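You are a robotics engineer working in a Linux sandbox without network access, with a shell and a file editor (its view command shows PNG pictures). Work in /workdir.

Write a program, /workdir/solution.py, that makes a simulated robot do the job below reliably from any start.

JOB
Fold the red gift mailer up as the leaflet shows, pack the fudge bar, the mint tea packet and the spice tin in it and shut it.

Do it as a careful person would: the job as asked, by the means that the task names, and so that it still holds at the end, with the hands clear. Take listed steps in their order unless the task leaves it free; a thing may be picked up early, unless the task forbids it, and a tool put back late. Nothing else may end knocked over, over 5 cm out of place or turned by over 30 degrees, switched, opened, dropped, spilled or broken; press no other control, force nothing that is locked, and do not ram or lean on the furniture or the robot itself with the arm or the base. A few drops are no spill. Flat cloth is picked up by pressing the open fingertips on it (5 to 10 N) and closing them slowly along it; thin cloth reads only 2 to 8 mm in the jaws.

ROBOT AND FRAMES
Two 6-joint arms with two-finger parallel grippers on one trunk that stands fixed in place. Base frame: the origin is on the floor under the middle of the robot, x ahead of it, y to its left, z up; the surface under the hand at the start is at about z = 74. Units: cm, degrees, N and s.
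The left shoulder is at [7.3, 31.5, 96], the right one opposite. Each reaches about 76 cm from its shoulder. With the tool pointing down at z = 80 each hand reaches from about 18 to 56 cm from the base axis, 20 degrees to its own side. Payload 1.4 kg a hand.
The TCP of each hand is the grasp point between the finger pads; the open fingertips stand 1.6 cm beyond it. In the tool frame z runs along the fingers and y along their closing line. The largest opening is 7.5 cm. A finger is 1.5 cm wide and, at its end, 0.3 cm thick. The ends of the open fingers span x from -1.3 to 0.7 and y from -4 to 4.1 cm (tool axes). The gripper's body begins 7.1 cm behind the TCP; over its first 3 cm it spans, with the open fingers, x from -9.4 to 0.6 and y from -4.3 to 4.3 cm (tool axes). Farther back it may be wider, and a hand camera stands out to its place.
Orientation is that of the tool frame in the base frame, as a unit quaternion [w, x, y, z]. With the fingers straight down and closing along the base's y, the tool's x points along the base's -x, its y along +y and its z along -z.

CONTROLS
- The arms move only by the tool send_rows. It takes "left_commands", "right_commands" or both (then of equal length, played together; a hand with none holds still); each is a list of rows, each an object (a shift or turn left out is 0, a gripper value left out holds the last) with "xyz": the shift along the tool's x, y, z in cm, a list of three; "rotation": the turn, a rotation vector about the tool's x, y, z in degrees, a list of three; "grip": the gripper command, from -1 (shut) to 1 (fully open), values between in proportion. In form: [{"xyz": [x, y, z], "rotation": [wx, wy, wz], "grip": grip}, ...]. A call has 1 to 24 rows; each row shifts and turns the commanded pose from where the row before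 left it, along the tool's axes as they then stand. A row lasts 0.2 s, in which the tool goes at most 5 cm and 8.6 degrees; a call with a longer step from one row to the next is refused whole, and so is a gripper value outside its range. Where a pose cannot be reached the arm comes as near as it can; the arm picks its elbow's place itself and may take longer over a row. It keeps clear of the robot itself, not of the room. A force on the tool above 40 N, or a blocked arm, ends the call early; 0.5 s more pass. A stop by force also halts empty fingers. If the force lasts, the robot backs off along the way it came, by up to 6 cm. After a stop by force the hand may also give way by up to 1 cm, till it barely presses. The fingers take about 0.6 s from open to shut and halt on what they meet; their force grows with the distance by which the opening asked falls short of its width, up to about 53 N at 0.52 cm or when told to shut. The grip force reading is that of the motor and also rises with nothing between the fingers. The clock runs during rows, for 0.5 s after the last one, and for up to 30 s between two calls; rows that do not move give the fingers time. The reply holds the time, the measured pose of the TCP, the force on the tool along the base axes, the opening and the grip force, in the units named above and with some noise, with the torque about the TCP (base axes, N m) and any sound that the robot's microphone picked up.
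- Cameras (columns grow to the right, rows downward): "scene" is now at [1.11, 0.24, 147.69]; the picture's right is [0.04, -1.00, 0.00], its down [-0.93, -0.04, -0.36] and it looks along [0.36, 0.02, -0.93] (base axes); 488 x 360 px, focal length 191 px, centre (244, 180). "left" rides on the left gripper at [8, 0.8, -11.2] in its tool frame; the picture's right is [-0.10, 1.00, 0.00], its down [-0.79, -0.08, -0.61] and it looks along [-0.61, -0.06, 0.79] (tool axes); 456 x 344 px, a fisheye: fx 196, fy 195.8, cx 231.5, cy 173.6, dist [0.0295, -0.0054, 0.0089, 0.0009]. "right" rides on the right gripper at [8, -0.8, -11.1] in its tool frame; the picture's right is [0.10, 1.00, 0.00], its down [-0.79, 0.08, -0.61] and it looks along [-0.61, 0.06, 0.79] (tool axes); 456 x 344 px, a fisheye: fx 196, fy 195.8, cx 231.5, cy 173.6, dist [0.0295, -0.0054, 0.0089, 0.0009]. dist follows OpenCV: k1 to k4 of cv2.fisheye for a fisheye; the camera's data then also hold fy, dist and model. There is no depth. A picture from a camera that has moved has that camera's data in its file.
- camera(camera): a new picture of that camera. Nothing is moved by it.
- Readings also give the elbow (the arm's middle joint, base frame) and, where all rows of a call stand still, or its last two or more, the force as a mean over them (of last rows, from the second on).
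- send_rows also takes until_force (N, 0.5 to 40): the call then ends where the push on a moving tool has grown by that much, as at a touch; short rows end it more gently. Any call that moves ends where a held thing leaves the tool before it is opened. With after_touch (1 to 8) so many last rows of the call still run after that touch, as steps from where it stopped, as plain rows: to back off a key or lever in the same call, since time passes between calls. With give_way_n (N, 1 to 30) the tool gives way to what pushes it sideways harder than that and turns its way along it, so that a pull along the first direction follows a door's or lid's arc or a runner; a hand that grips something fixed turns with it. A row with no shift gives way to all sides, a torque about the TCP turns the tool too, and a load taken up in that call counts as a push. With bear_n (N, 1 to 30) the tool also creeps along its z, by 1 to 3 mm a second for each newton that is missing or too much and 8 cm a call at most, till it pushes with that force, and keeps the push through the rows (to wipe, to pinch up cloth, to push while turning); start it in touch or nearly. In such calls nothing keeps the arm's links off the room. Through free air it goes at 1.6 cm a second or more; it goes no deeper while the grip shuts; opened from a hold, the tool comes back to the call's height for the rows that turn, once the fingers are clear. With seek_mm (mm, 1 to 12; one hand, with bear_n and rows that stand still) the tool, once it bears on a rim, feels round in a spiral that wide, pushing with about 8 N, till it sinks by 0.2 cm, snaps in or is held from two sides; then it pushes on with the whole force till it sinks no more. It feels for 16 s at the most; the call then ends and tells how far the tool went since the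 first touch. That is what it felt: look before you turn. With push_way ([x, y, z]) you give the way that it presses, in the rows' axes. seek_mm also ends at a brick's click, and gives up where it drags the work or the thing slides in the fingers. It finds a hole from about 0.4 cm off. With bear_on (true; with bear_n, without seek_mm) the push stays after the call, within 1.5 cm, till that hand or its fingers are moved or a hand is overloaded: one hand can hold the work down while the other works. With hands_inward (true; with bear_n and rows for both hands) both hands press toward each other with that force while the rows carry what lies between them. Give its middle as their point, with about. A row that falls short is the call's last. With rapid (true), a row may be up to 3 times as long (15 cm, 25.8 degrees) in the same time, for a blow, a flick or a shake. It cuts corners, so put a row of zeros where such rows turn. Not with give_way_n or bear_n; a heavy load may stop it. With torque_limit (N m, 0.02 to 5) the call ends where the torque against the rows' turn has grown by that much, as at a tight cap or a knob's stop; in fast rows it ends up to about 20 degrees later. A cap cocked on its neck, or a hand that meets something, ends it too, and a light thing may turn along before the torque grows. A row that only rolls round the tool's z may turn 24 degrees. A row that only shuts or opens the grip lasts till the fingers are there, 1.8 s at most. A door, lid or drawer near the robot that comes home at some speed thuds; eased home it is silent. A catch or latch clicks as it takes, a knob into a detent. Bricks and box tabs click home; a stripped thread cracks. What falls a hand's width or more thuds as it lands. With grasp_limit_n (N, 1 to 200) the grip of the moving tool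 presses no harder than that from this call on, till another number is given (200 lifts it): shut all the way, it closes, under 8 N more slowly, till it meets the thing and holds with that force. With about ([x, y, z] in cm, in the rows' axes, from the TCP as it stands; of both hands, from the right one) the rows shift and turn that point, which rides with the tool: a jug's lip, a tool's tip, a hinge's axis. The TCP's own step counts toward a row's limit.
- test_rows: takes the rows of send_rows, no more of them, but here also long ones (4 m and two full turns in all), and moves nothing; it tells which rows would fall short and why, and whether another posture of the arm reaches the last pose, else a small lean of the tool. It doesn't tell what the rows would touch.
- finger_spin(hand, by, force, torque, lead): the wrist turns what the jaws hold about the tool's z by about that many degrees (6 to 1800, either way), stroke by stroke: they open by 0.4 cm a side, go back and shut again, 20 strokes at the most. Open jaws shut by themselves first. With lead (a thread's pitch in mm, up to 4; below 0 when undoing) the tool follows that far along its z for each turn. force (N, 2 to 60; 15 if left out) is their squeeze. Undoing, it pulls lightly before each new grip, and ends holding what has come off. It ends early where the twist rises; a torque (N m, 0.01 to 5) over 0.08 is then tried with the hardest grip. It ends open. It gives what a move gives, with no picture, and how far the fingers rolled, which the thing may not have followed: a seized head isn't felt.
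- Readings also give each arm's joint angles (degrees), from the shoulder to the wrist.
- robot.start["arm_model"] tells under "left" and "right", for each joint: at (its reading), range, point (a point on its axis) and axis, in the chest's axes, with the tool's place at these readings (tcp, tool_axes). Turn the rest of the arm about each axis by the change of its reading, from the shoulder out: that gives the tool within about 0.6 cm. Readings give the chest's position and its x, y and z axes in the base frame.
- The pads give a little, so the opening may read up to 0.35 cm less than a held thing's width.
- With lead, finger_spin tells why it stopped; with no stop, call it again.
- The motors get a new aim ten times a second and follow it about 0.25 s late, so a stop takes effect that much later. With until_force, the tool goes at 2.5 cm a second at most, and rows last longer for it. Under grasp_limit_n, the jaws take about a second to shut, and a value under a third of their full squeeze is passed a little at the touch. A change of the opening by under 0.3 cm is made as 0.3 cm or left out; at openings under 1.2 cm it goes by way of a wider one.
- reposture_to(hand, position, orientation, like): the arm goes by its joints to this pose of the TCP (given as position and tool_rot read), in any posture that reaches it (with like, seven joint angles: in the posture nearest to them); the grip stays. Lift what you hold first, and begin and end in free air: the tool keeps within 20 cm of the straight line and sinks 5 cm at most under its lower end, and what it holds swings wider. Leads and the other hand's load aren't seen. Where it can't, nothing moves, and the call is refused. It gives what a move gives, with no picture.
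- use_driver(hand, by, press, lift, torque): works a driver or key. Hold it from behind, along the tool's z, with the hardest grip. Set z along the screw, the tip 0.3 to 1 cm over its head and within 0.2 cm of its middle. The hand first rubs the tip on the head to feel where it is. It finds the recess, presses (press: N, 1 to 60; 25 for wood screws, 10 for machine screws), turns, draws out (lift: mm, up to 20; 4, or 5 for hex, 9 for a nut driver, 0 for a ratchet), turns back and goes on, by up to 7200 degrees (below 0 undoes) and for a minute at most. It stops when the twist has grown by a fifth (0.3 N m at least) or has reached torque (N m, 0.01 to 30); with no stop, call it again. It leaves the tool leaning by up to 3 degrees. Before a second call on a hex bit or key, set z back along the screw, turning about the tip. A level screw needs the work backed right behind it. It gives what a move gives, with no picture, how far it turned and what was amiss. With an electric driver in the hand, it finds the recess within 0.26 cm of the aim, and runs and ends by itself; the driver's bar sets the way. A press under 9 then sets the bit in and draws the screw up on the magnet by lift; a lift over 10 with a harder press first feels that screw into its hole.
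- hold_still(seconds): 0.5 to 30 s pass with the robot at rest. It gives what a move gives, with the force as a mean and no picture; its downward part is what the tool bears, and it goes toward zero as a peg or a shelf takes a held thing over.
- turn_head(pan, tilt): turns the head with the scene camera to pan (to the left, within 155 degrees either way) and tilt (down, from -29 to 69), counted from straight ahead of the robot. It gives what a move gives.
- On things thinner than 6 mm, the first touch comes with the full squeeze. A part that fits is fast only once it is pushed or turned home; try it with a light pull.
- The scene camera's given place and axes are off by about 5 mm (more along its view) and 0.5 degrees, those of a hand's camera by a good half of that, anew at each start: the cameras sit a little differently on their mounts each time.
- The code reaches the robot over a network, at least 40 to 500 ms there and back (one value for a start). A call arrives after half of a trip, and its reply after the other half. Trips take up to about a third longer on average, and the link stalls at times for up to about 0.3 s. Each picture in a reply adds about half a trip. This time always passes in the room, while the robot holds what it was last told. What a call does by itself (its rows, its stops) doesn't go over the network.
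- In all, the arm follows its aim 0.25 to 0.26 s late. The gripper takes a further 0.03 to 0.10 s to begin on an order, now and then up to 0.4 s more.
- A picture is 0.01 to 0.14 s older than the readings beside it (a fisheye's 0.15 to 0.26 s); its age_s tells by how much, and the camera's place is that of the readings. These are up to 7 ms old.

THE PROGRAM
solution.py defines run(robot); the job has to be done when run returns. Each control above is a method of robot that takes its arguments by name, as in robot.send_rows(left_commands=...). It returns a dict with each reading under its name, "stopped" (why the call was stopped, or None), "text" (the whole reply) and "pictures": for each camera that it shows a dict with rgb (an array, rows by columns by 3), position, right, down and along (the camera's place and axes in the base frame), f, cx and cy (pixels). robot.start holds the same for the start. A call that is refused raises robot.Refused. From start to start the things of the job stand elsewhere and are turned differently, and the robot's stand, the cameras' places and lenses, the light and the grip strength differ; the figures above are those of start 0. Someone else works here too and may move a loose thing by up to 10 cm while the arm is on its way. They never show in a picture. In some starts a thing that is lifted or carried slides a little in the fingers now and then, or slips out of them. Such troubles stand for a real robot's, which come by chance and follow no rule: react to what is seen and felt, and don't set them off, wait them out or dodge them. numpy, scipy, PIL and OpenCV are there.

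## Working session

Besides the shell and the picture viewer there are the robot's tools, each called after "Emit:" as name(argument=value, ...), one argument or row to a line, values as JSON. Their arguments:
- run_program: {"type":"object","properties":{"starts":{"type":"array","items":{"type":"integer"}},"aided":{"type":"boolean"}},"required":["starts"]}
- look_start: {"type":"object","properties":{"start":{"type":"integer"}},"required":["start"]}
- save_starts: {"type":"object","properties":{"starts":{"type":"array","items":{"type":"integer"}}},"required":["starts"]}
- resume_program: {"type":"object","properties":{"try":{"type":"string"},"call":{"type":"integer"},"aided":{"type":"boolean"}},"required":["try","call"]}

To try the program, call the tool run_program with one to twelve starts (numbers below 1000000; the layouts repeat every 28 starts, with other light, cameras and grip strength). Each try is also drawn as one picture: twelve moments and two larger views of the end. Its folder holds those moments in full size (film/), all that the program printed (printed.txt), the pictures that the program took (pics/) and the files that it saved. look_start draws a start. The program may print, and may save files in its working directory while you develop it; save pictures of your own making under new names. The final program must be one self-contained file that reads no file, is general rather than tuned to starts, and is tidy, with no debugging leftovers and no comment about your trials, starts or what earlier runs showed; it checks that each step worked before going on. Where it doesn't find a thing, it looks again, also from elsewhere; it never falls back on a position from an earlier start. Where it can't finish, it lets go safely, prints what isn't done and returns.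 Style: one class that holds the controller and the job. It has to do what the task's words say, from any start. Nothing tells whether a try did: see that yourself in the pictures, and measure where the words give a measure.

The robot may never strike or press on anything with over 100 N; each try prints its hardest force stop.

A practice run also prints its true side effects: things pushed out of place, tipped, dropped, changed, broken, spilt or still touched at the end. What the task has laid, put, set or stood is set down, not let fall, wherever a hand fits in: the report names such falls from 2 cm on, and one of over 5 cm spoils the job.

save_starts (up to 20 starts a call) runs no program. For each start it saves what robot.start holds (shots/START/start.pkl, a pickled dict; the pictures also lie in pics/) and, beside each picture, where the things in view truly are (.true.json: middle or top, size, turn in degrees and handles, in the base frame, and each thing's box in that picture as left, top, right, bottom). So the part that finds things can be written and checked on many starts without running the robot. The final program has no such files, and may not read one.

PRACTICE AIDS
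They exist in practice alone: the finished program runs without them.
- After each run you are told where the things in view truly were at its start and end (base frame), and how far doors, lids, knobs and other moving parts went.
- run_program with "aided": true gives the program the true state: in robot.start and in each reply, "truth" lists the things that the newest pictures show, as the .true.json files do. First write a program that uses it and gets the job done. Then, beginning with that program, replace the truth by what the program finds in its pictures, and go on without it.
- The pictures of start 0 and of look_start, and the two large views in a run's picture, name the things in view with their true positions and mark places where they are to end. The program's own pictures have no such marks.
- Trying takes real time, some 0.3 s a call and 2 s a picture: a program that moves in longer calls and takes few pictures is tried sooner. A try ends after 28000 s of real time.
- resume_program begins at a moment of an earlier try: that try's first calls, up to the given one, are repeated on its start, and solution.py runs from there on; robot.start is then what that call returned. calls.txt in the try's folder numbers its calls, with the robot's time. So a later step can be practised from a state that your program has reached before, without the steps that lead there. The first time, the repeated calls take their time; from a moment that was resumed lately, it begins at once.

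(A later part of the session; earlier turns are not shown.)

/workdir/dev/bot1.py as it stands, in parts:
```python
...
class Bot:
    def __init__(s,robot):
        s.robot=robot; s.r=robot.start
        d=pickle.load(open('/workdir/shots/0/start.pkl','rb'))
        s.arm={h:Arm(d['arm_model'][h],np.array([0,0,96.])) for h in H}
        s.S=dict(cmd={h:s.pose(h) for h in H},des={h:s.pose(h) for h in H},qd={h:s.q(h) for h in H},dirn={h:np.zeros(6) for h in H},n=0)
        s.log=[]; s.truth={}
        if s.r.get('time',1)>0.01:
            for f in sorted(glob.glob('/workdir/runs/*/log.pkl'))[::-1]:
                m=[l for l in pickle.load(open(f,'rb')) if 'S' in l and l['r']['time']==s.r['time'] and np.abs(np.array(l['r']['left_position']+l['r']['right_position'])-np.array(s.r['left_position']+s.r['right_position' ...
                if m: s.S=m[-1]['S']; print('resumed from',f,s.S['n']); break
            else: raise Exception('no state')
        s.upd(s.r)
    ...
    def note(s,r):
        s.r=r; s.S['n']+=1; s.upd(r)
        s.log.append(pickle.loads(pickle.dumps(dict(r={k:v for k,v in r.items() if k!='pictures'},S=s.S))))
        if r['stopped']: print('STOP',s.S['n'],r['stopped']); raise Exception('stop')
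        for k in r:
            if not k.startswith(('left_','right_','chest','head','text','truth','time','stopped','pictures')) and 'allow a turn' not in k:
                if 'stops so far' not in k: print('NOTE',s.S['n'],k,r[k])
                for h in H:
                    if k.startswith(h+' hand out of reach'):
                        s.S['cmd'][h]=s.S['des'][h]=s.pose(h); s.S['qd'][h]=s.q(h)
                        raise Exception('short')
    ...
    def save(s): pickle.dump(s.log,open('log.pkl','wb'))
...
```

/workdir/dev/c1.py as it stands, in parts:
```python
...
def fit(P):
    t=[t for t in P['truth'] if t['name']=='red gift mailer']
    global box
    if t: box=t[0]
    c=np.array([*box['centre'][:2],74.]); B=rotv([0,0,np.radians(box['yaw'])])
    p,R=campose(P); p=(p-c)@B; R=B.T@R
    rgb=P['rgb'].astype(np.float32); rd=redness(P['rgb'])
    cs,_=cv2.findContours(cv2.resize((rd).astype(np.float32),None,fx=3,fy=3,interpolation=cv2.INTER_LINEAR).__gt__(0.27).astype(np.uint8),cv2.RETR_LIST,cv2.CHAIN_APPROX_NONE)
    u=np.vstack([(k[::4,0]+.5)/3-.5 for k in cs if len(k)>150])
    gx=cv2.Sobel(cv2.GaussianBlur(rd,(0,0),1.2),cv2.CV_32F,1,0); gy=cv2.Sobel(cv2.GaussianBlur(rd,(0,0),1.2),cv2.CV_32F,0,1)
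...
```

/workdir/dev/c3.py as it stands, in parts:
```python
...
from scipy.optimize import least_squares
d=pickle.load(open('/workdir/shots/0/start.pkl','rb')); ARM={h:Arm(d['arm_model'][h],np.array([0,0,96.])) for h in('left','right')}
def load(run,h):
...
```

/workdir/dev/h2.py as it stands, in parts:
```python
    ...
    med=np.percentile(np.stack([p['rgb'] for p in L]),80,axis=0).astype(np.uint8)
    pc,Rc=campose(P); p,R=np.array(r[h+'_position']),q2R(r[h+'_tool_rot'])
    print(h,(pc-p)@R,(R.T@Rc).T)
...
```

View /workdir/v/a.png

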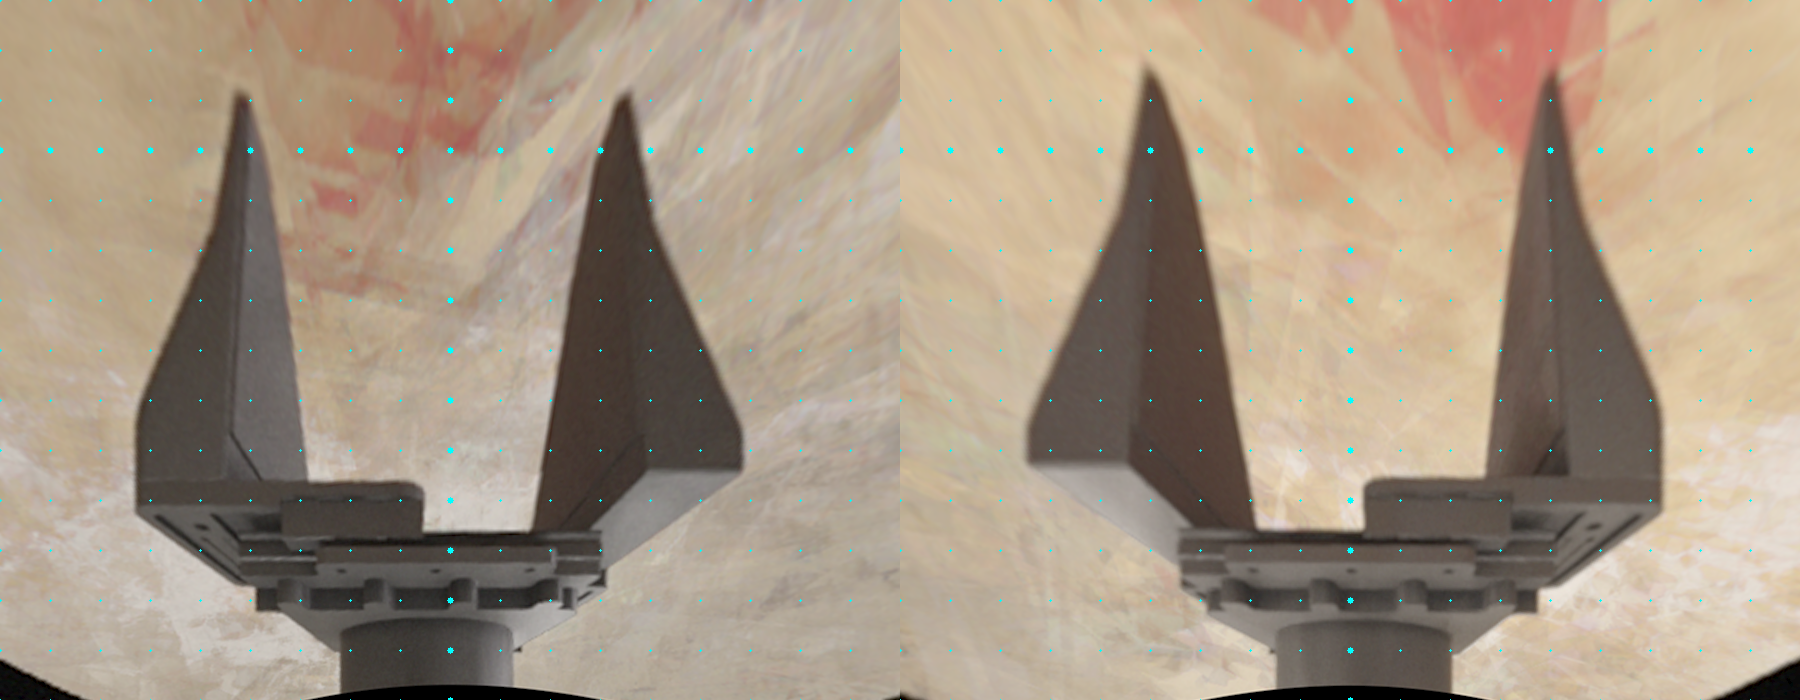

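```bash
mkdir -p /workdir/src; cd /workdir; cat > src/00_head.py <<'E'
"""Folds the red gift mailer, packs the three treats in it and shuts it.

Lengths are in cm, forces in N and angles in degrees (joints in radians). The mailer's frame has its
origin under the middle of the base, x to the right and y toward the lid. Moves are written for the
right hand and mirrored for the left one.
"""
import cv2
import numpy as np
from scipy.ndimage import gaussian_filter1d, map_coordinates
from scipy.spatial.transform import Rotation

HANDS = ('left', 'right')
SIDE = {'left': -1, 'right': 1}
OTHER = {'left': 'right', 'right': 'left'}
TABLE = 74.0
CARD = 0.3
UP = np.array([0., 0., 1.])

# The six moving joints: servo stiffness (N cm / rad), friction band, sag, backlash and give under load.
JOINTS = [0, 1, 3, 4, 5, 6]
STIFFNESS = np.array([8000, 8000, 8000, 1050, 1050, 1050.])
FRICTION = np.radians([0.27, 1.3, 0.72, 0.75, 0.85, 0.75])
SAG = np.radians([0, -0.05, -0.35, 0.15, 0, 0])
BACKLASH = np.radians([0.16, 0.06, 0.03, 0.04, 0.08, 0.05])
GIVE = np.radians([0.05, 0.04, 0.08, 0.5, 0.5, 0.5]) / 100
TIP = np.array([-0.05, 0, 1.6])

# Panels: name -> (parent, a point of the crease, its axis, outline on the flat blank).
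def _mirrored(points):
    return [(-x, y) for x, y in reversed(points)]


def _whole(half):
    return half + _mirrored(half)


PANELS = {
    'base': (None, None, None, _whole([(9.33, -5.65), (9.33, 5.65)])),
    'front': ('base', (0, -5.65), (-1, 0), _whole([(.4, -12.03), (.87, -12.45), (1, -12.95), (9, -12.95), (9, -5.65)])),
    'back': ('base', (0, 5.65), (1, 0), _whole([(9, 5.65), (9, 12.95)])),
    'lid': ('back', (0, 12.95), (1, 0), _whole([(8.19, 12.95), (8.19, 23.91)])),
    'flap': ('lid', (0, 23.91), (1, 0), _whole([(7.48, 23.91), (7.48, 28.4), (7.27, 29.3), (6.8, 29.95), (6.15, 30.42),
                                               (5.3, 30.58)])),
}
_EAR = [(9, 5.85), (13.7, 5.85), (14.05, 6.2), (14.05, 11.08), (11.6, 12.52), (9, 12.7)]
for _hand, _s in SIDE.items():
    for _name, _parent, _x, _outline in (
            ('front ear', 'front', 9, [(x, -y) for x, y in reversed(_EAR)]),
            ('back ear', 'back', 9, _EAR),
            ('wing', 'lid', 8.19, [(8.19, 13.15), (10, 13.63), (11.75, 14.88), (13.3, 16.55), (14.34, 17.95),
                                   (14.34, 21.18), (8.19, 23.38)]),
            ('outer', 'base', 9.33, [(9.33, -5.76), (16.63, -5.76), (16.63, 5.76), (9.33, 5.76)]),
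            ('top', _hand + ' outer', 16.63, [(16.63, -5.35), (17.31, -5.33), (17.31, 5.33), (16.63, 5.35)]),
            ('inner', _hand + ' top', 17.31, [(17.31, -5.33), (24.2, -5.05), (24.2, 5.05), (17.31, 5.33)])):
        PANELS[f'{_hand} {_name}'] = (_parent, (_s * _x, 0), (0, -_s), _outline if _s > 0 else _mirrored(_outline))
NAMES = list(PANELS)

# Edges of an open finger that its own camera sees against the table (tool frame, the finger at +y).
FINGER_EDGES = [[(0.7, 4.1, 1.3), (0.7, 4.55, -1.0)], [(0.7, 4.9, -2.0), (0.7, 6.0, -4.7)],
                [(-0.6, 3.75, 1.45), (-0.9, 3.75, 1.2)], [(-1.6, 3.75, 0.6), (-4.5, 3.75, -2.2)]]

# Layout of the estimate: mailer pose, crease angles, and the errors of the arms and the cameras.
POSE = slice(0, 6)
CREASE = {name: 5 + i for i, name in enumerate(NAMES) if i}
OFFSET = {'left': slice(22, 28), 'right': slice(28, 34)}
MOUNT = {'left': slice(34, 40), 'right': slice(40, 46), 'scene': slice(46, 52)}
LENS = {'left': 52, 'right': 53, 'scene': 54}
SIZE = 55


class Trouble(Exception):
    """A step can't go on as planned."""


def unit(v):
    v = np.asarray(v, float)
    return v / (np.linalg.norm(v, axis=-1, keepdims=True) + 1e-12)


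def cross(a, b):
    return np.stack([a[..., 1] * b[..., 2] - a[..., 2] * b[..., 1], a[..., 2] * b[..., 0] - a[..., 0] * b[..., 2],
                     a[..., 0] * b[..., 1] - a[..., 1] * b[..., 0]], -1)


def turn(v):
    """Rotation matrix of a rotation vector in radians."""
    return cv2.Rodrigues(np.asarray(v, float))[0]


def turn_of(matrix):
    return Rotation.from_matrix(matrix).as_rotvec()


def about(axis, degrees):
    return turn(np.radians(degrees) * np.asarray(axis, float))


def heading(degrees):
    return np.array([np.cos(np.radians(degrees)), np.sin(np.radians(degrees)), 0.])


def aim(camera, out=0., back=0.):
    """Fingers down with the camera toward an azimuth, then the wrist leaned toward +x (out) and +y (back)."""
    x = heading(camera)
    return about((-1, 0, 0), back) @ about((0, 1, 0), out) @ np.column_stack([x, cross(-UP, x), -UP])


def sample(image, pixels):
    return map_coordinates(image, [pixels[..., 1], pixels[..., 0]], order=1, mode='nearest')


class MailerJob:
    def __init__(self, robot):
        self.robot = robot
        self.reading = robot.start
        chest = np.array(robot.start['chest position'], float)
        self.arms = {}
        for hand in HANDS:
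            model = robot.start['arm_model'][hand]
            self.arms[hand] = dict(
                at=np.radians(model['at'])[JOINTS], limits=np.radians(model['range'])[JOINTS],
                points=np.array(model['point'])[JOINTS] + chest, axes=unit(np.array(model['axis'])[JOINTS]),
                tcp=np.array(model['tcp']) + chest, tool=Rotation.from_matrix(np.array(model['tool_axes']).T).as_matrix())
        self.x = np.zeros(SIZE)
        spread = np.zeros(SIZE)
        spread[:22] = 1e-3
        for hand in HANDS:
            spread[OFFSET[hand]] = np.radians([.6, .5, .5, 2, 2, 2])
            spread[MOUNT[hand]] = [.3] * 3 + [.007] * 3
        spread[MOUNT['scene']] = [.6] * 3 + [.01] * 3
        spread[list(LENS.values())] = .005
        self.cov = np.diag(spread ** 2)
        self.drift = {hand: np.zeros(6) for hand in HANDS}
        self.last_way = {hand: np.zeros(6) for hand in HANDS}
        self.commanded, self.goal, self.force = {}, {}, {}
        for hand in HANDS:
            self.settle(hand)
        self.build_model()

E
cat > src/10_arm.py <<'E'
    # ---------------------------------------------------------------- arms

    def chain(self, hand, q):
        """Tool position and axes, and the joints' points and axes, at joint angles q."""
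        arm = self.arms[hand]
        rot, shift, points, axes = np.eye(3), np.zeros(3), np.empty((6, 3)), np.empty((6, 3))
        for i in range(6):
            points[i], axes[i] = rot @ arm['points'][i] + shift, rot @ arm['axes'][i]
            rot = rot @ turn(arm['axes'][i] * (q[i] - arm['at'][i]))
            shift = points[i] - rot @ arm['points'][i]
        return rot @ arm['tcp'] + shift, rot @ arm['tool'], points, axes

    def solve(self, hand, position, rot, q):
        """Joint angles near q for a tool pose, and how far they miss it."""
        limits = self.arms[hand]['limits']
        for _ in range(40):
            p, r, points, axes = self.chain(hand, q)
            miss = np.r_[position - p, 20 * turn_of(rot @ r.T)]
            if np.abs(miss).max() < 3e-3:
                break
            jac = np.hstack([cross(axes, p - points), 20 * axes])
            step = np.linalg.solve(jac @ jac.T + .5 * np.eye(6), jac @ miss)
            q = np.clip(q + step * min(1, .4 / np.abs(step).max()), limits[:, 0] + .01, limits[:, 1] - .01)
        return q, np.abs(miss).max()

    def read_pose(self, hand):
        w, x, y, z = self.reading[hand + '_tool_rot']
        return np.array(self.reading[hand + '_position'], float), Rotation.from_quat([x, y, z, w]).as_matrix()

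    def read_joints(self, hand):
        return self.solve(hand, *self.read_pose(hand), np.radians(self.reading[hand + '_joint angles'])[JOINTS])[0]

    def bend(self, hand, q):
        """What backlash and the arm's own weight add to the joint angles that the motors read."""
        p, rot, points, axes = self.chain(hand, q)
        masses = [(points[1:3].mean(0), 14, 1), (points[2:4].mean(0), 10, 2), (points[3:5].mean(0), 4, 3),
                  (p + rot @ [-3, 0, -12], 10, 5)]
        torque = sum((np.arange(6) <= last) * cross(axes, at - points)[:, 2] * -weight for at, weight, last in masses)
        return GIVE * (torque - [0, 780, 440, 37, 0, 0]) - BACKLASH * self.last_way[hand]

    def joint_error(self, hand, q):
        return self.x[OFFSET[hand]] + self.drift[hand] + self.bend(hand, q)

    def joints(self, hand):
        q = self.read_joints(hand)
        return q + self.joint_error(hand, q)

    def point(self, hand, offset=TIP):
        """Where a point of the tool truly is."""
        p, rot = self.chain(hand, self.joints(hand))[:2]
        return p + rot @ offset

    def settle(self, hand):
        """Takes the place where the hand is as the start of its next move."""
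        self.commanded[hand] = self.read_pose(hand)
        self.goal[hand] = self.joints(hand)
        self.force[hand] = np.zeros(3)

    def route(self, hand, stops, offset=TIP, pace=2.5, grip=None):
        """Rows (joints, grip, force, offset) that lead a tool point straight through stops in the base frame.

        A stop may give: at (the point's place), rot, grip, push (force on the surroundings), pace (cm a row), rows.
        """
        q, force, rows = self.goal[hand], self.force[hand], []
        p, rot = self.chain(hand, q)[:2]
        p = p + rot @ offset
        for stop in stops:
            p1, rot1 = np.asarray(stop.get('at', p), float), stop.get('rot', rot)
            force1, swing = np.asarray(stop.get('push', (0, 0, 0)), float), turn_of(rot.T @ rot1)
            length = max(np.linalg.norm(p1 - p) / stop.get('pace', pace), np.degrees(np.linalg.norm(swing)) / 5)
            count = max(stop.get('rows', 1), int(np.ceil(length + np.linalg.norm(force1 - force) / 5 - .05)))
            for t in np.arange(1, count + 1) / count:
                r = rot @ turn(swing * t)
                q, miss = self.solve(hand, p + (p1 - p) * t - r @ offset, r, q)
                if miss > .5:
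                    raise Trouble(f'the {hand} hand cannot reach {np.round(p1).tolist()}')
                rows.append((q, stop.get('grip', grip), force + (force1 - force) * t, offset))
            p, rot, force = p1, rot1, force1
        return rows

    def play(self, routes, **options):
        """Runs routes of one or both hands, making up for the joints' errors, friction and softness."""
        poses = {}
        for hand, rows in routes.items():
            limits, poses[hand], last = self.arms[hand]['limits'], [], self.commanded[hand]
            for q, grip, force, offset in rows:
                self.last_way[hand] = np.clip(self.last_way[hand] + (q - self.goal[hand]) / np.radians(.15), -1, 1)
                self.goal[hand], self.force[hand] = q, force
                p, rot, points, axes = self.chain(hand, q)
                torque = cross(axes, p + rot @ offset - points) @ force
                q = q - self.joint_error(hand, q) + SAG + FRICTION * self.last_way[hand] + torque * (1 / STIFFNESS + GIVE)
                p, rot = self.chain(hand, np.clip(q, limits[:, 0] + .01, limits[:, 1] - .01))[:2]
                swing = turn_of(last[1].T @ rot)
                count = int(max(np.linalg.norm(p - last[0]) / 4.9, np.degrees(np.linalg.norm(swing)) / 8.4)) + 1
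                poses[hand] += [(last[0] + (p - last[0]) * t, last[1] @ turn(swing * t), grip)
                                for t in np.arange(1, count + 1) / count]
                last = p, rot
        self.send(poses, **options)

    def send(self, poses, **options):
        total = max(len(rows) for rows in poses.values())
        for first in range(0, total, 24):
            commands = {}
            for hand, rows in poses.items():
                commands[hand + '_commands'] = []
                for i in range(first, min(total, first + 24)):
                    p, rot, grip = rows[min(i, len(rows) - 1)]
                    p0, rot0 = self.commanded[hand]
                    row = {'xyz': (rot0.T @ (p - p0)).tolist(), 'rotation': np.degrees(turn_of(rot0.T @ rot)).tolist()}
                    if grip is not None:
                        row['grip'] = float(grip)
                    commands[hand + '_commands'].append(row)
                    self.commanded[hand] = p, rot
            self.reading = self.robot.send_rows(**commands, **options)
            short = [key for key in self.reading if 'out of reach' in key]
            if self.reading['stopped'] or short:
                for hand in poses:
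                    self.settle(hand)
                raise Trouble(self.reading['stopped'] or f'{short[0]}: {self.reading[short[0]]}')

    def move(self, hand, *stops, offset=TIP, pace=2.5, grip=None, **options):
        self.play({hand: self.route(hand, stops, offset, pace, grip)}, **options)

    def set_grip(self, hand, grip, **options):
        self.send({hand: [self.commanded[hand] + (grip,)]}, **options)

    def posture(self, hand, at, rot, offset=TIP):
        """Joint angles for a tool pose with the elbow up, or None."""
        p = np.asarray(at, float) - rot @ offset
        wrist = p + rot @ [-4.4, 0, -17] - self.arms[hand]['points'][0]
        for roll in (0, 1.3, -1.3):
            q, miss = self.solve(hand, p, rot, np.array([np.arctan2(wrist[1], wrist[0]), .5, 1.4, .9, 1.57, roll]))
            if miss < .05 and q[2] > .55:
                return q
        return None

    def swing(self, hand, goals, grip=None):
        """Rows that take the arm by its joints through postures, in free air."""
        q, rows = self.goal[hand], []
        for goal in goals:
            poses = [self.chain(hand, q + (goal - q) * t)[:2] for t in np.linspace(0, 1, 6)]
            length = max(max(np.linalg.norm(b[0] - a[0]) / 3.8, np.degrees(np.linalg.norm(turn_of(a[1].T @ b[1]))) / 7)
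                         for a, b in zip(poses, poses[1:]))
            count = int(5 * length) + 1
            rows += [(q + (goal - q) * t, grip, np.zeros(3), TIP) for t in np.arange(1, count + 1) / count]
            q = goal
        return rows

    def hand_hulls(self, width):
        """Corner points of the convex parts of a hand in its tool frame."""
        w = width / 2
        finger = np.array([(.8, 0, 1.6), (-.9, 0, 1.6), (.8, .35, 1.6), (-.9, .35, 1.6), (1, .9, -1.3), (-3.4, .9, -1.3),
                           (1.2, 2.4, -5), (1.2, 2.4, -7.2), (1.2, 0, -7.2), (-9.4, 0, -7.2), (-9.4, 2.4, -7.2)]) + [0, w, 0]
        blocks = [((-9.4, 1.2), (-4.3, 4.3), (-10.1, -6.4)), ((-7.6, -1.2), (-3.2, 3.2), (-22, -10)),
                  ((-1.2, 10.3), (-2.4, 2.4), (-15, -10.5))]
        return [finger, finger * [1, -1, 1]] + [np.array([(x, y, z) for x in xs for y in ys for z in zs], float)
                                                for xs, ys, zs in blocks]

E
cat > src/20_see.py <<'E'
    # ---------------------------------------------------------------- the mailer's model

    def build_model(self):
        """Samples the panels' edges, and draws a map that tells the panel at each place of the flat blank."""
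        self.panel_map = np.full((1000, 1100), -1, np.int16)
        points, normals, panels = [], [], []
        self.moved_by = np.zeros((len(NAMES), len(NAMES)), bool)
        for i, (name, (parent, _, _, outline)) in enumerate(PANELS.items()):
            outline = np.array(outline, float)
            cv2.fillPoly(self.panel_map, [np.round((outline + [27.5, 16]) * 320 - 8).astype(np.int32)], i, shift=4)
            if parent:
                self.moved_by[i] = self.moved_by[NAMES.index(parent)]
                self.moved_by[i, i] = True
            for a, b in zip(outline, np.roll(outline, -1, 0)):
                count = int(np.linalg.norm(b - a) / .7)
                along = unit(b - a)
                for t in (np.arange(count) + 1) / (count + 1):
                    points.append([*(a + (b - a) * t), CARD / 2])
                    normals.append([along[1], -along[0], 0])
                    panels.append(i)
        self.edge_points, self.edge_normals, self.edge_panels = np.array(points), np.array(normals), np.array(panels)

    def frame(self, x=None):
        """Origin and axes of the mailer."""
        x = self.x if x is None else x
        return x[:3] + TABLE * UP, turn([x[3], x[4], 0]) @ turn(x[5] * UP)

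    def angle(self, name):
        return np.degrees(self.x[CREASE[name]])

    def unfold(self, x):
        """For each panel the map from the flat blank to the base frame, and the twist of its crease."""
        shift, rot = self.frame(x)
        rots, shifts, twists = [rot], [shift], [np.zeros(6)]
        for name in NAMES[1:]:
            parent, pivot, axis, _ = PANELS[name]
            i, pivot, axis = NAMES.index(parent), np.array([*pivot, CARD / 2]), np.array([*axis, 0.])
            at, way = rots[i] @ pivot + shifts[i], rots[i] @ axis
            rots.append(rots[i] @ turn(axis * x[CREASE[name]]))
            shifts.append(at - rots[-1] @ pivot)
            twists.append(np.r_[way, cross(at, way)])
        return np.array(rots), np.array(shifts), np.array(twists)

    def cast(self, rots, shifts, origin, rays):
        """The nearest panel (-1 for none) that each ray meets, and its distance."""
        starts = np.einsum('kij,ki->kj', rots, origin - shifts)[:, None]
        ways = rays @ rots
        depth = (CARD / 2 - starts[..., 2]) / np.where(np.abs(ways[..., 2]) < 1e-6, 1e-6, ways[..., 2])
        cells = np.clip((starts[..., :2] + depth[..., None] * ways[..., :2] + [27.5, 16]) * 20, 0, [1099, 999]).astype(int)
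        hit = (self.panel_map[cells[..., 1], cells[..., 0]] == np.arange(len(NAMES))[:, None]) & (depth > 0)
        depth = np.where(hit, depth, np.inf)
        return np.where(hit.any(0), depth.argmin(0), -1), depth.min(0)

    # ---------------------------------------------------------------- cameras

    def shoot(self, camera):
        """Takes a picture and keeps with it what the fitting needs."""
        view = dict(self.robot.camera(camera=camera)['pictures'][camera], name=camera)
        view['at'] = np.array(view['position'], float)
        view['axes'] = Rotation.from_matrix(np.column_stack([view['right'], view['down'], view['along']])).as_matrix()
        view['error'] = np.zeros(7)
        view['arms'] = {hand: (self.joints(hand), self.reading[hand + '_gripper_width']) for hand in HANDS}
        if camera in HANDS:
            view['q'] = self.read_joints(camera)
            view['bend'] = self.bend(camera, view['q'])
            p, rot = self.chain(camera, view['q'])[:2]
            view['at'], view['axes'] = (view['at'] - p) @ rot, rot.T @ view['axes']
        return self.develop(view)

    def develop(self, view):
        rgb = cv2.GaussianBlur(view['rgb'].astype(np.float32), (0, 0), .7)
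        view['light'] = np.log(rgb.sum(2) + 20)
        view['red'] = rgb[..., 0] - 1.25 * rgb[..., 1]
        view['redness'] = (rgb[..., 0] - rgb[..., 1]) / (rgb[..., 0] + rgb[..., 1] + 10)
        view['clear'] = self.clear_of_robot(view)
        return view

    def place_camera(self, view, x=None):
        """A view's camera pose, the pose of what carries it, and the twists of its mount and of the view's own error."""
        x = self.x if x is None else x
        name = view['name']
        if name in HANDS:
            p, rot, points, axes = self.chain(name, view['q'] + view['bend'] + x[OFFSET[name]] + view['error'][:6])
        else:
            p, rot = np.zeros(3), np.eye(3)
        mount = x[MOUNT[name]] + (0 if name in HANDS else view['error'][:6])
        at, look = p + rot @ (view['at'] + mount[:3]), rot @ turn(mount[3:]) @ view['axes']
        mount_twists = np.block([[np.zeros((3, 3)), rot.T], [rot.T, cross(at, rot.T)]])
        return at, look, (p, rot), mount_twists, np.hstack([axes, cross(points, axes)]) if name in HANDS else mount_twists

    def project(self, view, local, x=None):
        """Pixels of points given in a camera's own axes."""
        scale = 1 + (self.x if x is None else x)[LENS[view['name']]]
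        if view.get('model') == 'fisheye':
            radius = np.hypot(local[..., 0], local[..., 1]) + 1e-9
            theta = np.minimum(np.arctan2(radius, local[..., 2]), 1.5)
            scale = scale * theta * np.polyval([*view['dist'][::-1], 1], theta ** 2) / radius
        else:
            scale = scale / np.maximum(local[..., 2], 1)
        return local[..., :2] * scale[..., None] * [view['f'], view.get('fy', view['f'])] + [view['cx'], view['cy']]

    def pixels(self, view, points):
        at, look = self.place_camera(view)[:2]
        return self.project(view, (points - at) @ look)

    def clear_of_robot(self, view):
        """Mask of the pixels that neither the arms nor the fisheye's rim hide."""
        height, width = view['rgb'].shape[:2]
        mask = np.zeros((height, width), np.uint8)
        mask[4:-4, 4:-4] = 1
        if view['name'] in HANDS:
            mask &= cv2.circle(np.zeros_like(mask), (width // 2, height // 2), width // 2 - 10, 1, -1)
        at, look = self.place_camera(view)[:2]
        for hand, (q, opening) in view['arms'].items():
            p, rot, points, _ = self.chain(hand, q)
            own = hand == view['name']
            if own:
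                p, rot = self.place_camera(view)[2]
            for hull in self.hand_hulls(opening)[:4 if own else 5]:
                local = (p + hull @ rot.T - at) @ look
                local = np.concatenate([local + (local[:, None] - local) * t for t in (0, .25, .5)]).reshape(-1, 3)
                local = local[unit(local)[:, 2] > .15]
                if len(local) > 2:
                    corners = cv2.convexHull(np.round(self.project(view, local)).astype(np.int32))
                    cv2.fillConvexPoly(mask, corners, 0)
                    cv2.polylines(mask, [corners], True, 0, 7)
            for a, b in [] if own else zip(points[1:5], points[2:6]):
                for local in (np.linspace(a, b, 10) - at) @ look:
                    if unit(local)[2] > .2:
                        radius = view['f'] * 4.8 / max(np.linalg.norm(local), 6)
                        cv2.circle(mask, tuple(int(v) for v in self.project(view, local)), int(radius), 0, -1)
        return mask

    # ---------------------------------------------------------------- fitting the model to pictures

    def visible_edges(self, view, x, rots, shifts):
        """The model's edge points that a view should show: place, panel, pixel, outward normal and kind."""
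        at, look = self.place_camera(view, x)[:2]
        rot, panels = rots[self.edge_panels], self.edge_panels
        middle = np.einsum('nij,nj->ni', rot, self.edge_points) + shifts[panels]
        outward, face = np.einsum('nij,nj->ni', rot, self.edge_normals), rot[:, :, 2]
        distance = np.linalg.norm(middle - at, axis=1)
        ray = (middle - at) / distance[:, None]
        slant = (ray * face).sum(1)
        points = middle - face * np.sign(slant)[:, None] * CARD / 2
        across = unit(cross(ray, cross(face, outward)))
        across *= np.sign((across * outward).sum(1))[:, None]
        pixel = self.project(view, (points - at) @ look, x)
        along = unit(self.project(view, (points + .05 * cross(face, outward) - at) @ look, x) - pixel)
        normal = along[:, ::-1] * [1, -1]
        normal *= np.sign(((self.project(view, (points + .05 * across - at) @ look, x) - pixel) * normal).sum(1))[:, None]
        margin = across * (2.5 / view['f'])
        inside, _ = self.cast(rots, shifts, at, ray - margin)
        outside, behind = self.cast(rots, shifts, at, ray + margin)
        beyond, _ = self.cast(rots, shifts, at, ray + 2 * margin)
        contrast = np.abs((face * rots[outside, :, 2]).sum(1)) < .8
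        silhouette = (outside < 0) & (beyond < 0)
        overlap = (outside >= 0) & (outside != panels) & ((behind > distance + 2) | contrast & (behind > distance - 1))
        keep = (inside == panels) & (np.abs(slant) > .12) & (silhouette | overlap) & (((points - at) @ look)[:, 2] > 1)
        for reach in (-3, 3):
            keep &= sample(view['clear'], pixel + reach * normal) > 0
        return points[keep], panels[keep], pixel[keep], normal[keep], silhouette[keep]

    def edge_strength(self, view, pixel, normal, silhouette, steps):
        """How much each place along the normals looks like the edge: red to not red, or a step of light."""
        places = pixel[:, None] + steps[:, None] * normal[:, None]
        red, light = sample(view['red'], places), sample(view['light'], places)
        inner = sample(view['red'], places - 2.5 * normal[:, None])
        is_red = sample(view['redness'], places - 2.5 * normal[:, None]) > .3
        stays_red = sample(view['redness'], places + 2.5 * normal[:, None]) > .3
        fall = -gaussian_filter1d(red, 1.2, order=1, mode='nearest') * 6 / np.maximum(inner, 15)
        step = np.abs(gaussian_filter1d(light, 1.2, order=1, mode='nearest')) * 30
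        strength = np.where(silhouette[:, None], fall * ~stays_red, np.minimum(step, .6 + .1 * step) * stays_red)
        return strength * is_red * (sample(view['clear'], places) > 0)

    def best_step(self, strength, steps, reach):
        """Offset of the likeliest edge along each normal, and its strength."""
        peaks = (strength[:, 1:-1] >= strength[:, :-2]) & (strength[:, 1:-1] >= strength[:, 2:])
        best = (peaks * strength[:, 1:-1] * np.exp(-.5 * (steps[1:-1] / reach) ** 2)).argmax(1) + 1
        before, peak, after = (strength[np.arange(len(best)), best + k] for k in (-1, 0, 1))
        between = np.clip(.5 * (after - before) / np.maximum(2 * peak - before - after, 1e-6), -.5, .5)
        return steps[best] + .5 * between, peak

    def finger_edges(self, view, x, steps, reach):
        """Matches the open fingers' outlines, which tell how the camera sits on the hand."""
        at, look, (p, rot) = self.place_camera(view, x)[:3]
        points, normals = [], []
        for side in (1, -1):
            for i, (a, b) in enumerate(np.array(FINGER_EDGES) * [1, side, 1]):
                line = p + np.linspace(a, b, 2 + int(np.linalg.norm(b - a) / .5)) @ rot.T
                pixel = self.project(view, (line - at) @ look, x)
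                normal = unit(np.gradient(pixel, axis=0))[:, ::-1] * [1, -1]
                points.append(line)
                normals.append(normal * np.sign(normal[:, :1]) * side * (1 if i < 2 else -1))
        points, normal = np.vstack(points), np.vstack(normals)
        places = self.project(view, (points - at) @ look, x)[:, None] + steps[:, None] * normal[:, None]
        rise = gaussian_filter1d(sample(view['rgb'][..., 0].astype(np.float32), places), 1.6, order=1, mode='nearest') / 15
        found, strength = self.best_step(rise, steps, reach)
        return points, normal, found, np.clip(2 * strength - .6, 0, 1)

    def wrenches(self, view, x, points, normal):
        """How far each edge moves along its normal in the picture, for a twist of its point and for the lens."""
        at, look = self.place_camera(view, x)[:2]
        local = (points - at) @ look
        pixel = self.project(view, local, x)
        pull = np.stack([((self.project(view, local + .01 * row, x) - pixel) * normal).sum(1) for row in look], 1) * 100
        return np.hstack([cross(points, pull), pull]), ((pixel - [view['cx'], view['cy']]) * normal).sum(1)

    def fit(self, views, reaches=(6, 4, 3, 2, 1.5, 1.5), start=None, fingers=False):
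        """Fits the estimate to the edges in some views. Gives the state, its covariance and the edges' agreement."""
        x = (self.x if start is None else start).copy()
        size = SIZE + 7 * len(views)
        prior = np.zeros((size, size))
        prior[:SIZE, :SIZE] = np.linalg.inv(self.cov)
        for i, view in enumerate(views):
            spread = np.radians([.12, .12, .15, .25, .25, .3]) if view['name'] in HANDS else [.03] * 3 + [.0005] * 3
            own = np.arange(7) + SIZE + 7 * i
            prior[own, own] = np.r_[spread, .3] ** -2.
            view['error'] = np.zeros(7)
        for reach in reaches:
            steps = np.arange(-2 * reach - 1, 2 * reach + 1.1, .5)
            rots, shifts, twists = self.unfold(x)
            pose_twists = np.block([[np.zeros((3, 3)), np.eye(3)], [np.eye(3), cross(shifts[0], np.eye(3))]])
            normal_matrix = prior.copy()
            gradient = -prior @ np.concatenate([x - self.x] + [view['error'] for view in views])
            seen, matched = np.zeros(len(NAMES)), np.zeros(len(NAMES))
            for i, view in enumerate(views):
                name, own = view['name'], SIZE + 7 * i
                mount_twists, own_twists = self.place_camera(view, x)[3:]
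                points, panels, pixel, normal, silhouette = self.visible_edges(view, x, rots, shifts)
                found, strength = self.best_step(self.edge_strength(view, pixel, normal, silhouette, steps), steps, reach)
                miss = found - view['error'][6] * silhouette
                trust = np.clip(3 * strength - .6, 0, 1) * np.where(silhouette, 1, .3)
                wrench, zoom = self.wrenches(view, x, points, normal)
                jac = np.zeros((len(points), size))
                jac[:, POSE] = wrench @ pose_twists.T
                jac[:, 6:22] = (wrench @ twists.T * self.moved_by[panels])[:, 1:]
                jac[:, MOUNT[name]] = -wrench @ mount_twists.T
                jac[:, own:own + 6] = -wrench @ own_twists.T
                jac[:, own + 6], jac[:, LENS[name]] = silhouette, zoom
                if name in HANDS:
                    jac[:, OFFSET[name]] = jac[:, own:own + 6]
                np.add.at(seen, panels, np.where(silhouette, 1, .3))
                np.add.at(matched, panels, trust * (np.abs(miss) < 1.5))
                if fingers and name in HANDS:
                    points, normal, finger_miss, finger_trust = self.finger_edges(view, x, steps, reach)
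                    wrench, zoom = self.wrenches(view, x, points, normal)
                    more = np.zeros((len(points), size))
                    more[:, MOUNT[name]], more[:, LENS[name]] = -wrench @ mount_twists.T, zoom
                    jac, miss, trust = np.vstack([jac, more]), np.r_[miss, finger_miss], np.r_[trust, finger_trust]
                weight = trust / (1 + (miss / (.6 * reach)) ** 2) ** 2 / max(1, .6 * reach) ** 2
                normal_matrix += (jac.T * weight) @ jac
                gradient += jac.T @ (weight * miss)
            step = np.linalg.solve(normal_matrix, gradient)
            x += step[:SIZE]
            for i, view in enumerate(views):
                view['error'] = view['error'] + step[SIZE + 7 * i:SIZE + 7 * i + 7]
        return dict(x=x, cov=np.linalg.inv(normal_matrix)[:SIZE, :SIZE], seen=seen, matched=matched,
                    share=matched.sum() / (seen.sum() + 1), errors=[view['error'] for view in views])

    def accept(self, views, result):
        self.x, self.cov = result['x'], result['cov']
        for view, error in zip(views, result['errors']):
            view['error'] = error
            if view['name'] in HANDS:
                self.drift[view['name']] = error[:6]

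    def doubt(self, shift=0., creases=None):
        """Widens the estimate: the mailer's place by some cm, and creases by some degrees."""
        self.cov[POSE, POSE] += np.diag(np.square([shift, shift, 0, 0, 0, shift / 12]))
        for name, spread in (creases or {}).items():
            self.cov[CREASE[name], CREASE[name]] += np.radians(spread) ** 2

    def table_grid(self, cell, height=CARD):
        xs, ys = np.meshgrid(np.arange(5, 95, cell), np.arange(-70, 70, cell))
        return np.stack([xs, ys, np.full_like(xs, TABLE + height)], -1)

    def search(self, view, turns):
        """Slides and turns the mailer's silhouette over the scene picture; gives the state that covers the red best."""
        cell, x = .7, self.x.copy()
        grid = self.table_grid(cell)
        pixel = self.pixels(view, grid)
        red = (np.where(sample(view['redness'], pixel) > .3, 1, -1) * sample(view['clear'], pixel)).astype(np.float32)
        red = cv2.copyMakeBorder(red, 48, 48, 48, 48, cv2.BORDER_CONSTANT, value=0)
        at = self.place_camera(view)[0]
        patch = np.stack([*np.meshgrid(np.arange(-48, 49) * cell, np.arange(-48, 49) * cell), np.zeros((97, 97))], -1)
        rays = unit(patch + [x[0], x[1], TABLE + CARD] - at).reshape(-1, 3)
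        best = -np.inf, x
        for change in turns:
            trial = x.copy()
            trial[5] += np.radians(change)
            shape = (self.cast(*self.unfold(trial)[:2], at, rays)[0] >= 0).reshape(97, 97).astype(np.float32)
            scores = cv2.matchTemplate(red, shape, cv2.TM_CCORR)
            row, column = np.unravel_index(scores.argmax(), scores.shape)
            if scores[row, column] > best[0]:
                trial[:2] = grid[row, column, :2]
                best = scores[row, column], trial
        return best[1]

E
cat > dev/build.sh <<'E'
#!/bin/bash
cat /workdir/src/[0-9]*.py > /workdir/dev/sol.py
E
chmod +x dev/build.sh
cat > dev/dbg.py <<'E'
import sys,os,pickle,glob,time,copy,traceback,importlib
import sol
from sol import *
from PIL import Image
np.set_printoptions(precision=2,suppress=True,linewidth=200)
TN={'front wall':'front','back wall':'back','lid':'lid','tuck flap':'flap'}
for h in HANDS: TN.update({f'{h} front ear':f'{h} front ear',f'{h} back ear':f'{h} back ear',f'{h} lid wing':f'{h} wing',f'{h} outer wall':f'{h} outer',f'{h} wall top':f'{h} top',f'{h} inner wall':f'{h} inner'})
SHORT={n:''.join(w[0] for w in n.split()) if ' ' in n else n for n in NAMES}
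STATIC=('robot','panel_map','edge_points','edge_normals','edge_panels','moved_by')
def overlay(j,view,x=None,scale=2):
    x=j.x if x is None else x
    im=cv2.resize(view['rgb'],None,fx=scale,fy=scale,interpolation=cv2.INTER_CUBIC)
    pts,pan,px,n,sil=j.visible_edges(view,x,*j.unfold(x)[:2])
    for p,s in zip(px,sil): cv2.circle(im,tuple(int(v) for v in (p+.5)*scale),1,(0,255,0) if s else (0,255,255),-1)
    cs,_=cv2.findContours(cv2.resize(view['clear'],None,fx=scale,fy=scale),cv2.RETR_LIST,cv2.CHAIN_APPROX_SIMPLE); cv2.drawContours(im,cs,-1,(60,60,255),1)
    return im
class Spy:
    def __init__(s,robot): s.r=robot; s.start=robot.start; s.Refused=robot.Refused; s.n=0; s.job=None; s.truth={}; s.marks=[]; s.see(robot.start)
    def see(s,r):
        for t in r.get('truth') or []:
            n=t['name'].replace('red gift mailer','').strip() or 'box'; s.truth[TN.get(n,n)]=dict(t,n=s.n)
    def __getattr__(s,k):
        f=getattr(s.r,k)
        def g(**kw):
            r=f(**kw); s.n+=1; s.see(r); s.last=r
            for key in r:
                if not key.startswith(('left_','right_','chest','head','text','truth','time','stopped','pictures')) and 'allow a turn' not in key and 'stops so far' not in key: print('NOTE',s.n,key,str(r[key])[:200])
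            if r.get('stopped'): print('STOP',s.n,r['stopped'])
            return r
        return g
class Dev(MailerJob):
    def __init__(s,robot):
        spy=Spy(robot)
        if robot.start.get('time',1)>0.01 or 'arm_model' not in robot.start:
            src=pickle.load(open('/workdir/dev/resume.pkl','rb')); s.__dict__.update(src['state']); spy.n=src['n']; spy.truth=src['truth']; spy.see(robot.start); s.robot=spy; s.build_model()
            if 'left_position' in robot.start: assert np.abs(np.array(robot.start['right_position'])-s.reading['right_position']).max()<.2,'wrong resume state'
        else: MailerJob.__init__(s,spy)
    def mark(s,name):
        st={k:v for k,v in s.__dict__.items() if k not in STATIC}; st['reading']={k:v for k,v in s.reading.items() if k!='pictures'}
        pickle.dump(dict(state=st,n=s.robot.n,truth=s.robot.truth),open(f'm_{name}.pkl','wb')); print(f'== {name} call {s.robot.n} t={s.reading["time"]}')
    def shoot(s,c):
        v=MailerJob.shoot(s,c); n=f'p{s.robot.n:03d}_{c}'; Image.fromarray(v['rgb']).save(n+'.png')
        pickle.dump(dict(view={k:w for k,w in v.items() if k not in('light','red','redness','clear')},x=s.x.copy(),cov=s.cov.copy(),truth=copy.deepcopy(s.robot.truth),n=s.robot.n),open(n+'.pkl','wb')); return v
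    def true_state(s):
        T=s.robot.truth; x=s.x.copy(); t=T['box']; x[:2]=t['centre'][:2]; x[5]=np.radians(t['yaw'])
        for k in CREASE:
            if k in T and 'now' in T[k]: x[CREASE[k]]=np.radians(T[k]['now'])
        return x
    def show(s,tag='',hand=None,offset=TIP):
        T=s.robot.truth; t=T.get('box'); f=lambda v:','.join('%.1f'%a for a in v); o,B=s.frame(); out=f'{s.robot.n} {tag}'
        if hand:
            p,R=s.chain(hand,s.goal[hand])[:2]; out+=f" d {f((p+R@offset-o)@B)} at {f((s.point(hand,offset)-o)@B)} F {','.join('%.0f'%a for a in np.array(s.reading[hand+'_wrist_force'])@B)}"
        if t: out+=f" | {f(t['centre'])} {t['yaw']:.0f} t{t['tilt']} "+' '.join(f"{SHORT[k]}={T[k]['now']:.0f}{'' if T[k]['n']==s.robot.n else '?'}" for k in CREASE if k in T and abs(T[k].get('now',0))>1.5)
        print(out)
def main(robot,f,cls=Dev):
    so=sys.stdout; sys.stdout=open('out.txt','w',buffering=1); j=None
    try: j=cls(robot); f(j)
    except Exception: print(traceback.format_exc()[-700:])
    finally:
        if j: j.mark('end')
        sys.stdout=so
def offline(start=0):
    class R: pass
    r=R(); r.start=pickle.load(open(f'/workdir/shots/{start}/start.pkl','rb')); return MailerJob(r)
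def loadview(j,f):
    d=pickle.load(open(f,'rb')); j.x=d['x']; j.cov=d['cov']; return j.develop(d['view']),d
E
dev/build.sh; cat > dev/f1.py <<'E'
from dbg import *
import json
res=[];M=[]
for i in range(28):
    j=offline(i); st=j.robot.start
    for h in HANDS:
        j.robot.camera=lambda camera:st
        v=j.shoot(h); x=j.x.copy()
        for reach in (6,4,3,2,1.5,1.5):
            steps=np.arange(-2*reach-1,2*reach+1.1,.5); P,n,miss,tr=j.finger_edges(v,x,steps,reach); W,z=j.wrenches(v,x,P,n); J=-W@j.place_camera(v,x)[3].T
            w=tr/(1+(miss/(.6*reach))**2)**2; Pr=np.diag(np.array([.3]*3+[.004]*3)**-2); x[MOUNT[h]]+=np.linalg.solve((J.T*w)@J+Pr,J.T@(w*miss)-Pr@x[MOUNT[h]])
        res.append(np.where(tr>.5,miss,np.nan)); M.append(x[MOUNT[h]]*[1,1,1,57,57,57])
res=np.array(res);M=np.array(M)
print(np.isfinite(res).sum(0)); print(np.nanmedian(res,0)); print(np.nanmedian(abs(res-np.nanmedian(res,0)),0)); print(M[0::2].mean(0),M[1::2].mean(0),M.std(0))
E
python3 dev/f1.py
```

```text
[53 52 51 50 51 48 49 48 50 51 47 48 45 51 50 52 53 53 55 56 55 56 56 56 55 55 55 53 56 55 55 54 54 55 55 55 55 55 51 52 53 53 55 54 55 55 56 56 56 55]
[-0.47 -0.51 -0.6  -0.75 -0.87 -0.46  0.14  0.15  0.22  0.26  0.3   0.35  0.11  0.7   0.48  0.19 -0.06 -0.48 -0.78 -1.21 -1.48 -1.93 -2.27 -2.62 -2.78 -0.33 -0.44 -0.57 -0.7  -0.84 -0.51  0.09  0.13
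  0.14  0.18  0.22  0.2  -0.1   0.51  0.3  -0.01 -0.33 -0.62 -0.97 -1.34 -1.68 -2.04 -2.36 -2.63 -2.93]
[0.21 0.21 0.2  0.19 0.17 0.1  0.09 0.1  0.09 0.14 0.12 0.14 0.27 0.38 0.34 0.29 0.26 0.29 0.31 0.36 0.29 0.32 0.27 0.23 0.17 0.1  0.13 0.12 0.1  0.11 0.09 0.08 0.08 0.1  0.09 0.09 0.11 0.31 0.26
 0.18 0.2  0.2  0.23 0.22 0.19 0.2  0.24 0.22 0.19 0.2 ]
[-0.04 -0.07  0.35 -0.    0.09  0.01] [ 0.03  0.04  0.28 -0.02  0.1   0.01] [0.21 0.19 0.15 0.04 0.02 0.03]
```

```bash
cd /workdir; cat > dev/f1.py <<'E'
from dbg import *
V=[]
for i in range(28):
    j=offline(i); st=j.robot.start; j.robot.camera=lambda camera:st
    for h in HANDS: V.append((j,j.shoot(h),h))
FE=sol.FINGER_EDGES; FE[:]=[np.array(e,float) for e in ([(0.7, 4.1, 1.2), (0.7, 4.55, -1.0)], [(0.7, 4.9, -2.0), (0.7, 6.0, -4.7)],[(-0.2, 3.75, 1.55), (-0.7, 3.75, 1.5)], [(-1.6, 3.75, 0.6), (-4.5, 3.75, -2.2)])]
for it in range(5):
    R=[];M=[];G=[];Z=[]
    for j,v,h in V:
        x=j.x.copy()
        for reach in (6,4,3,2,1.5,1.5):
            steps=np.arange(-2*reach-1,2*reach+1.1,.5); P,n,miss,tr=j.finger_edges(v,x,steps,reach); W,z=j.wrenches(v,x,P,n); J=-W@j.place_camera(v,x)[3].T
            w=tr/(1+(miss/(.6*reach))**2)**2; Pr=np.diag(np.array([.3]*3+[.004]*3)**-2); x[MOUNT[h]]+=np.linalg.solve((J.T*w)@J+Pr,J.T@(w*miss)-Pr@x[MOUNT[h]])
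        R.append(np.where(tr>.5,miss,np.nan)); M.append(x[MOUNT[h]]); G.append(-J[:,:3]); Z.append(J)
    R=np.array(R);M=np.array(M); r=np.nanmedian(R,0); rr=r+np.mean(Z,0)@M.mean(0); G=np.mean(G,0); k=0; N=len(r)//2
    cnt=[2+int(np.linalg.norm(e[1]-e[0])/.5) for e in FE]
    for i,(e,c) in enumerate(zip(FE,cnt)):
        t=np.linspace(0,1,c); ax=1 if i<2 else (2 if i==2 else 0)
        d=(rr[k:k+c]/G[k:k+c,ax]+rr[N+k:N+k+c]/G[N+k:N+k+c,ax]*(-1 if ax==1 else 1))/2; a=np.polyfit(t,d,1); e[0,ax]+=a[1]; e[1,ax]+=a[0]+a[1]; k+=c
    print(M.mean(0)[:3],M.std(0)[:3],np.abs(r).max())
print(r); print([e.round(2).tolist() for e in FE])
j,v,h=V[1]; im=cv2.resize(v['rgb'],None,fx=5,fy=5,interpolation=cv2.INTER_CUBIC); x=j.x.copy(); x[MOUNT[h]]=M[1]; j.x=x
for p in j.pixels(v,j.finger_edges(v,x,np.arange(-3,3.,.5),1)[0]): cv2.circle(im,tuple(int(a) for a in (p+.5)*5),2,(0,255,0),-1)
cv2.imwrite('v/a.png',im[650:1250,480:1800,::-1])
E
python3 dev/f1.py
```

```text
[ 0.01 -0.01  0.29] [0.21 0.19 0.16] 2.9923661892535165
[ 0.04 -0.01 -0.11] [0.23 0.19 0.21] 0.6624105088412762
[ 0.01 -0.01 -0.02] [0.23 0.2  0.23] 0.189937025308609
[ 0.   -0.01  0.  ] [0.23 0.2  0.23] 0.16496145725250244
[ 0.   -0.01  0.  ] [0.23 0.2  0.23] 0.16815884411334991
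[-0.06 -0.03 -0.01  0.02  0.01  0.01  0.03  0.03  0.04  0.08  0.09  0.1   0.09 -0.03  0.16 -0.07 -0.15  0.08  0.15  0.11  0.1   0.01  0.06 -0.01  0.07  0.01 -0.01  0.   -0.   -0.01 -0.01 -0.04 -0.06
 -0.02 -0.05 -0.06 -0.12 -0.1   0.14 -0.07 -0.17  0.03  0.08  0.04  0.01 -0.07 -0.07 -0.12]
[[[0.7, 4.01, 1.2], [0.7, 4.4, -1.0]], [[0.7, 4.76, -2.0], [0.7, 5.89, -4.7]], [[-0.2, 3.75, 1.56], [-0.7, 3.75, 1.31]], [[-1.37, 3.75, 0.6], [-3.17, 3.75, -2.2]]]
```

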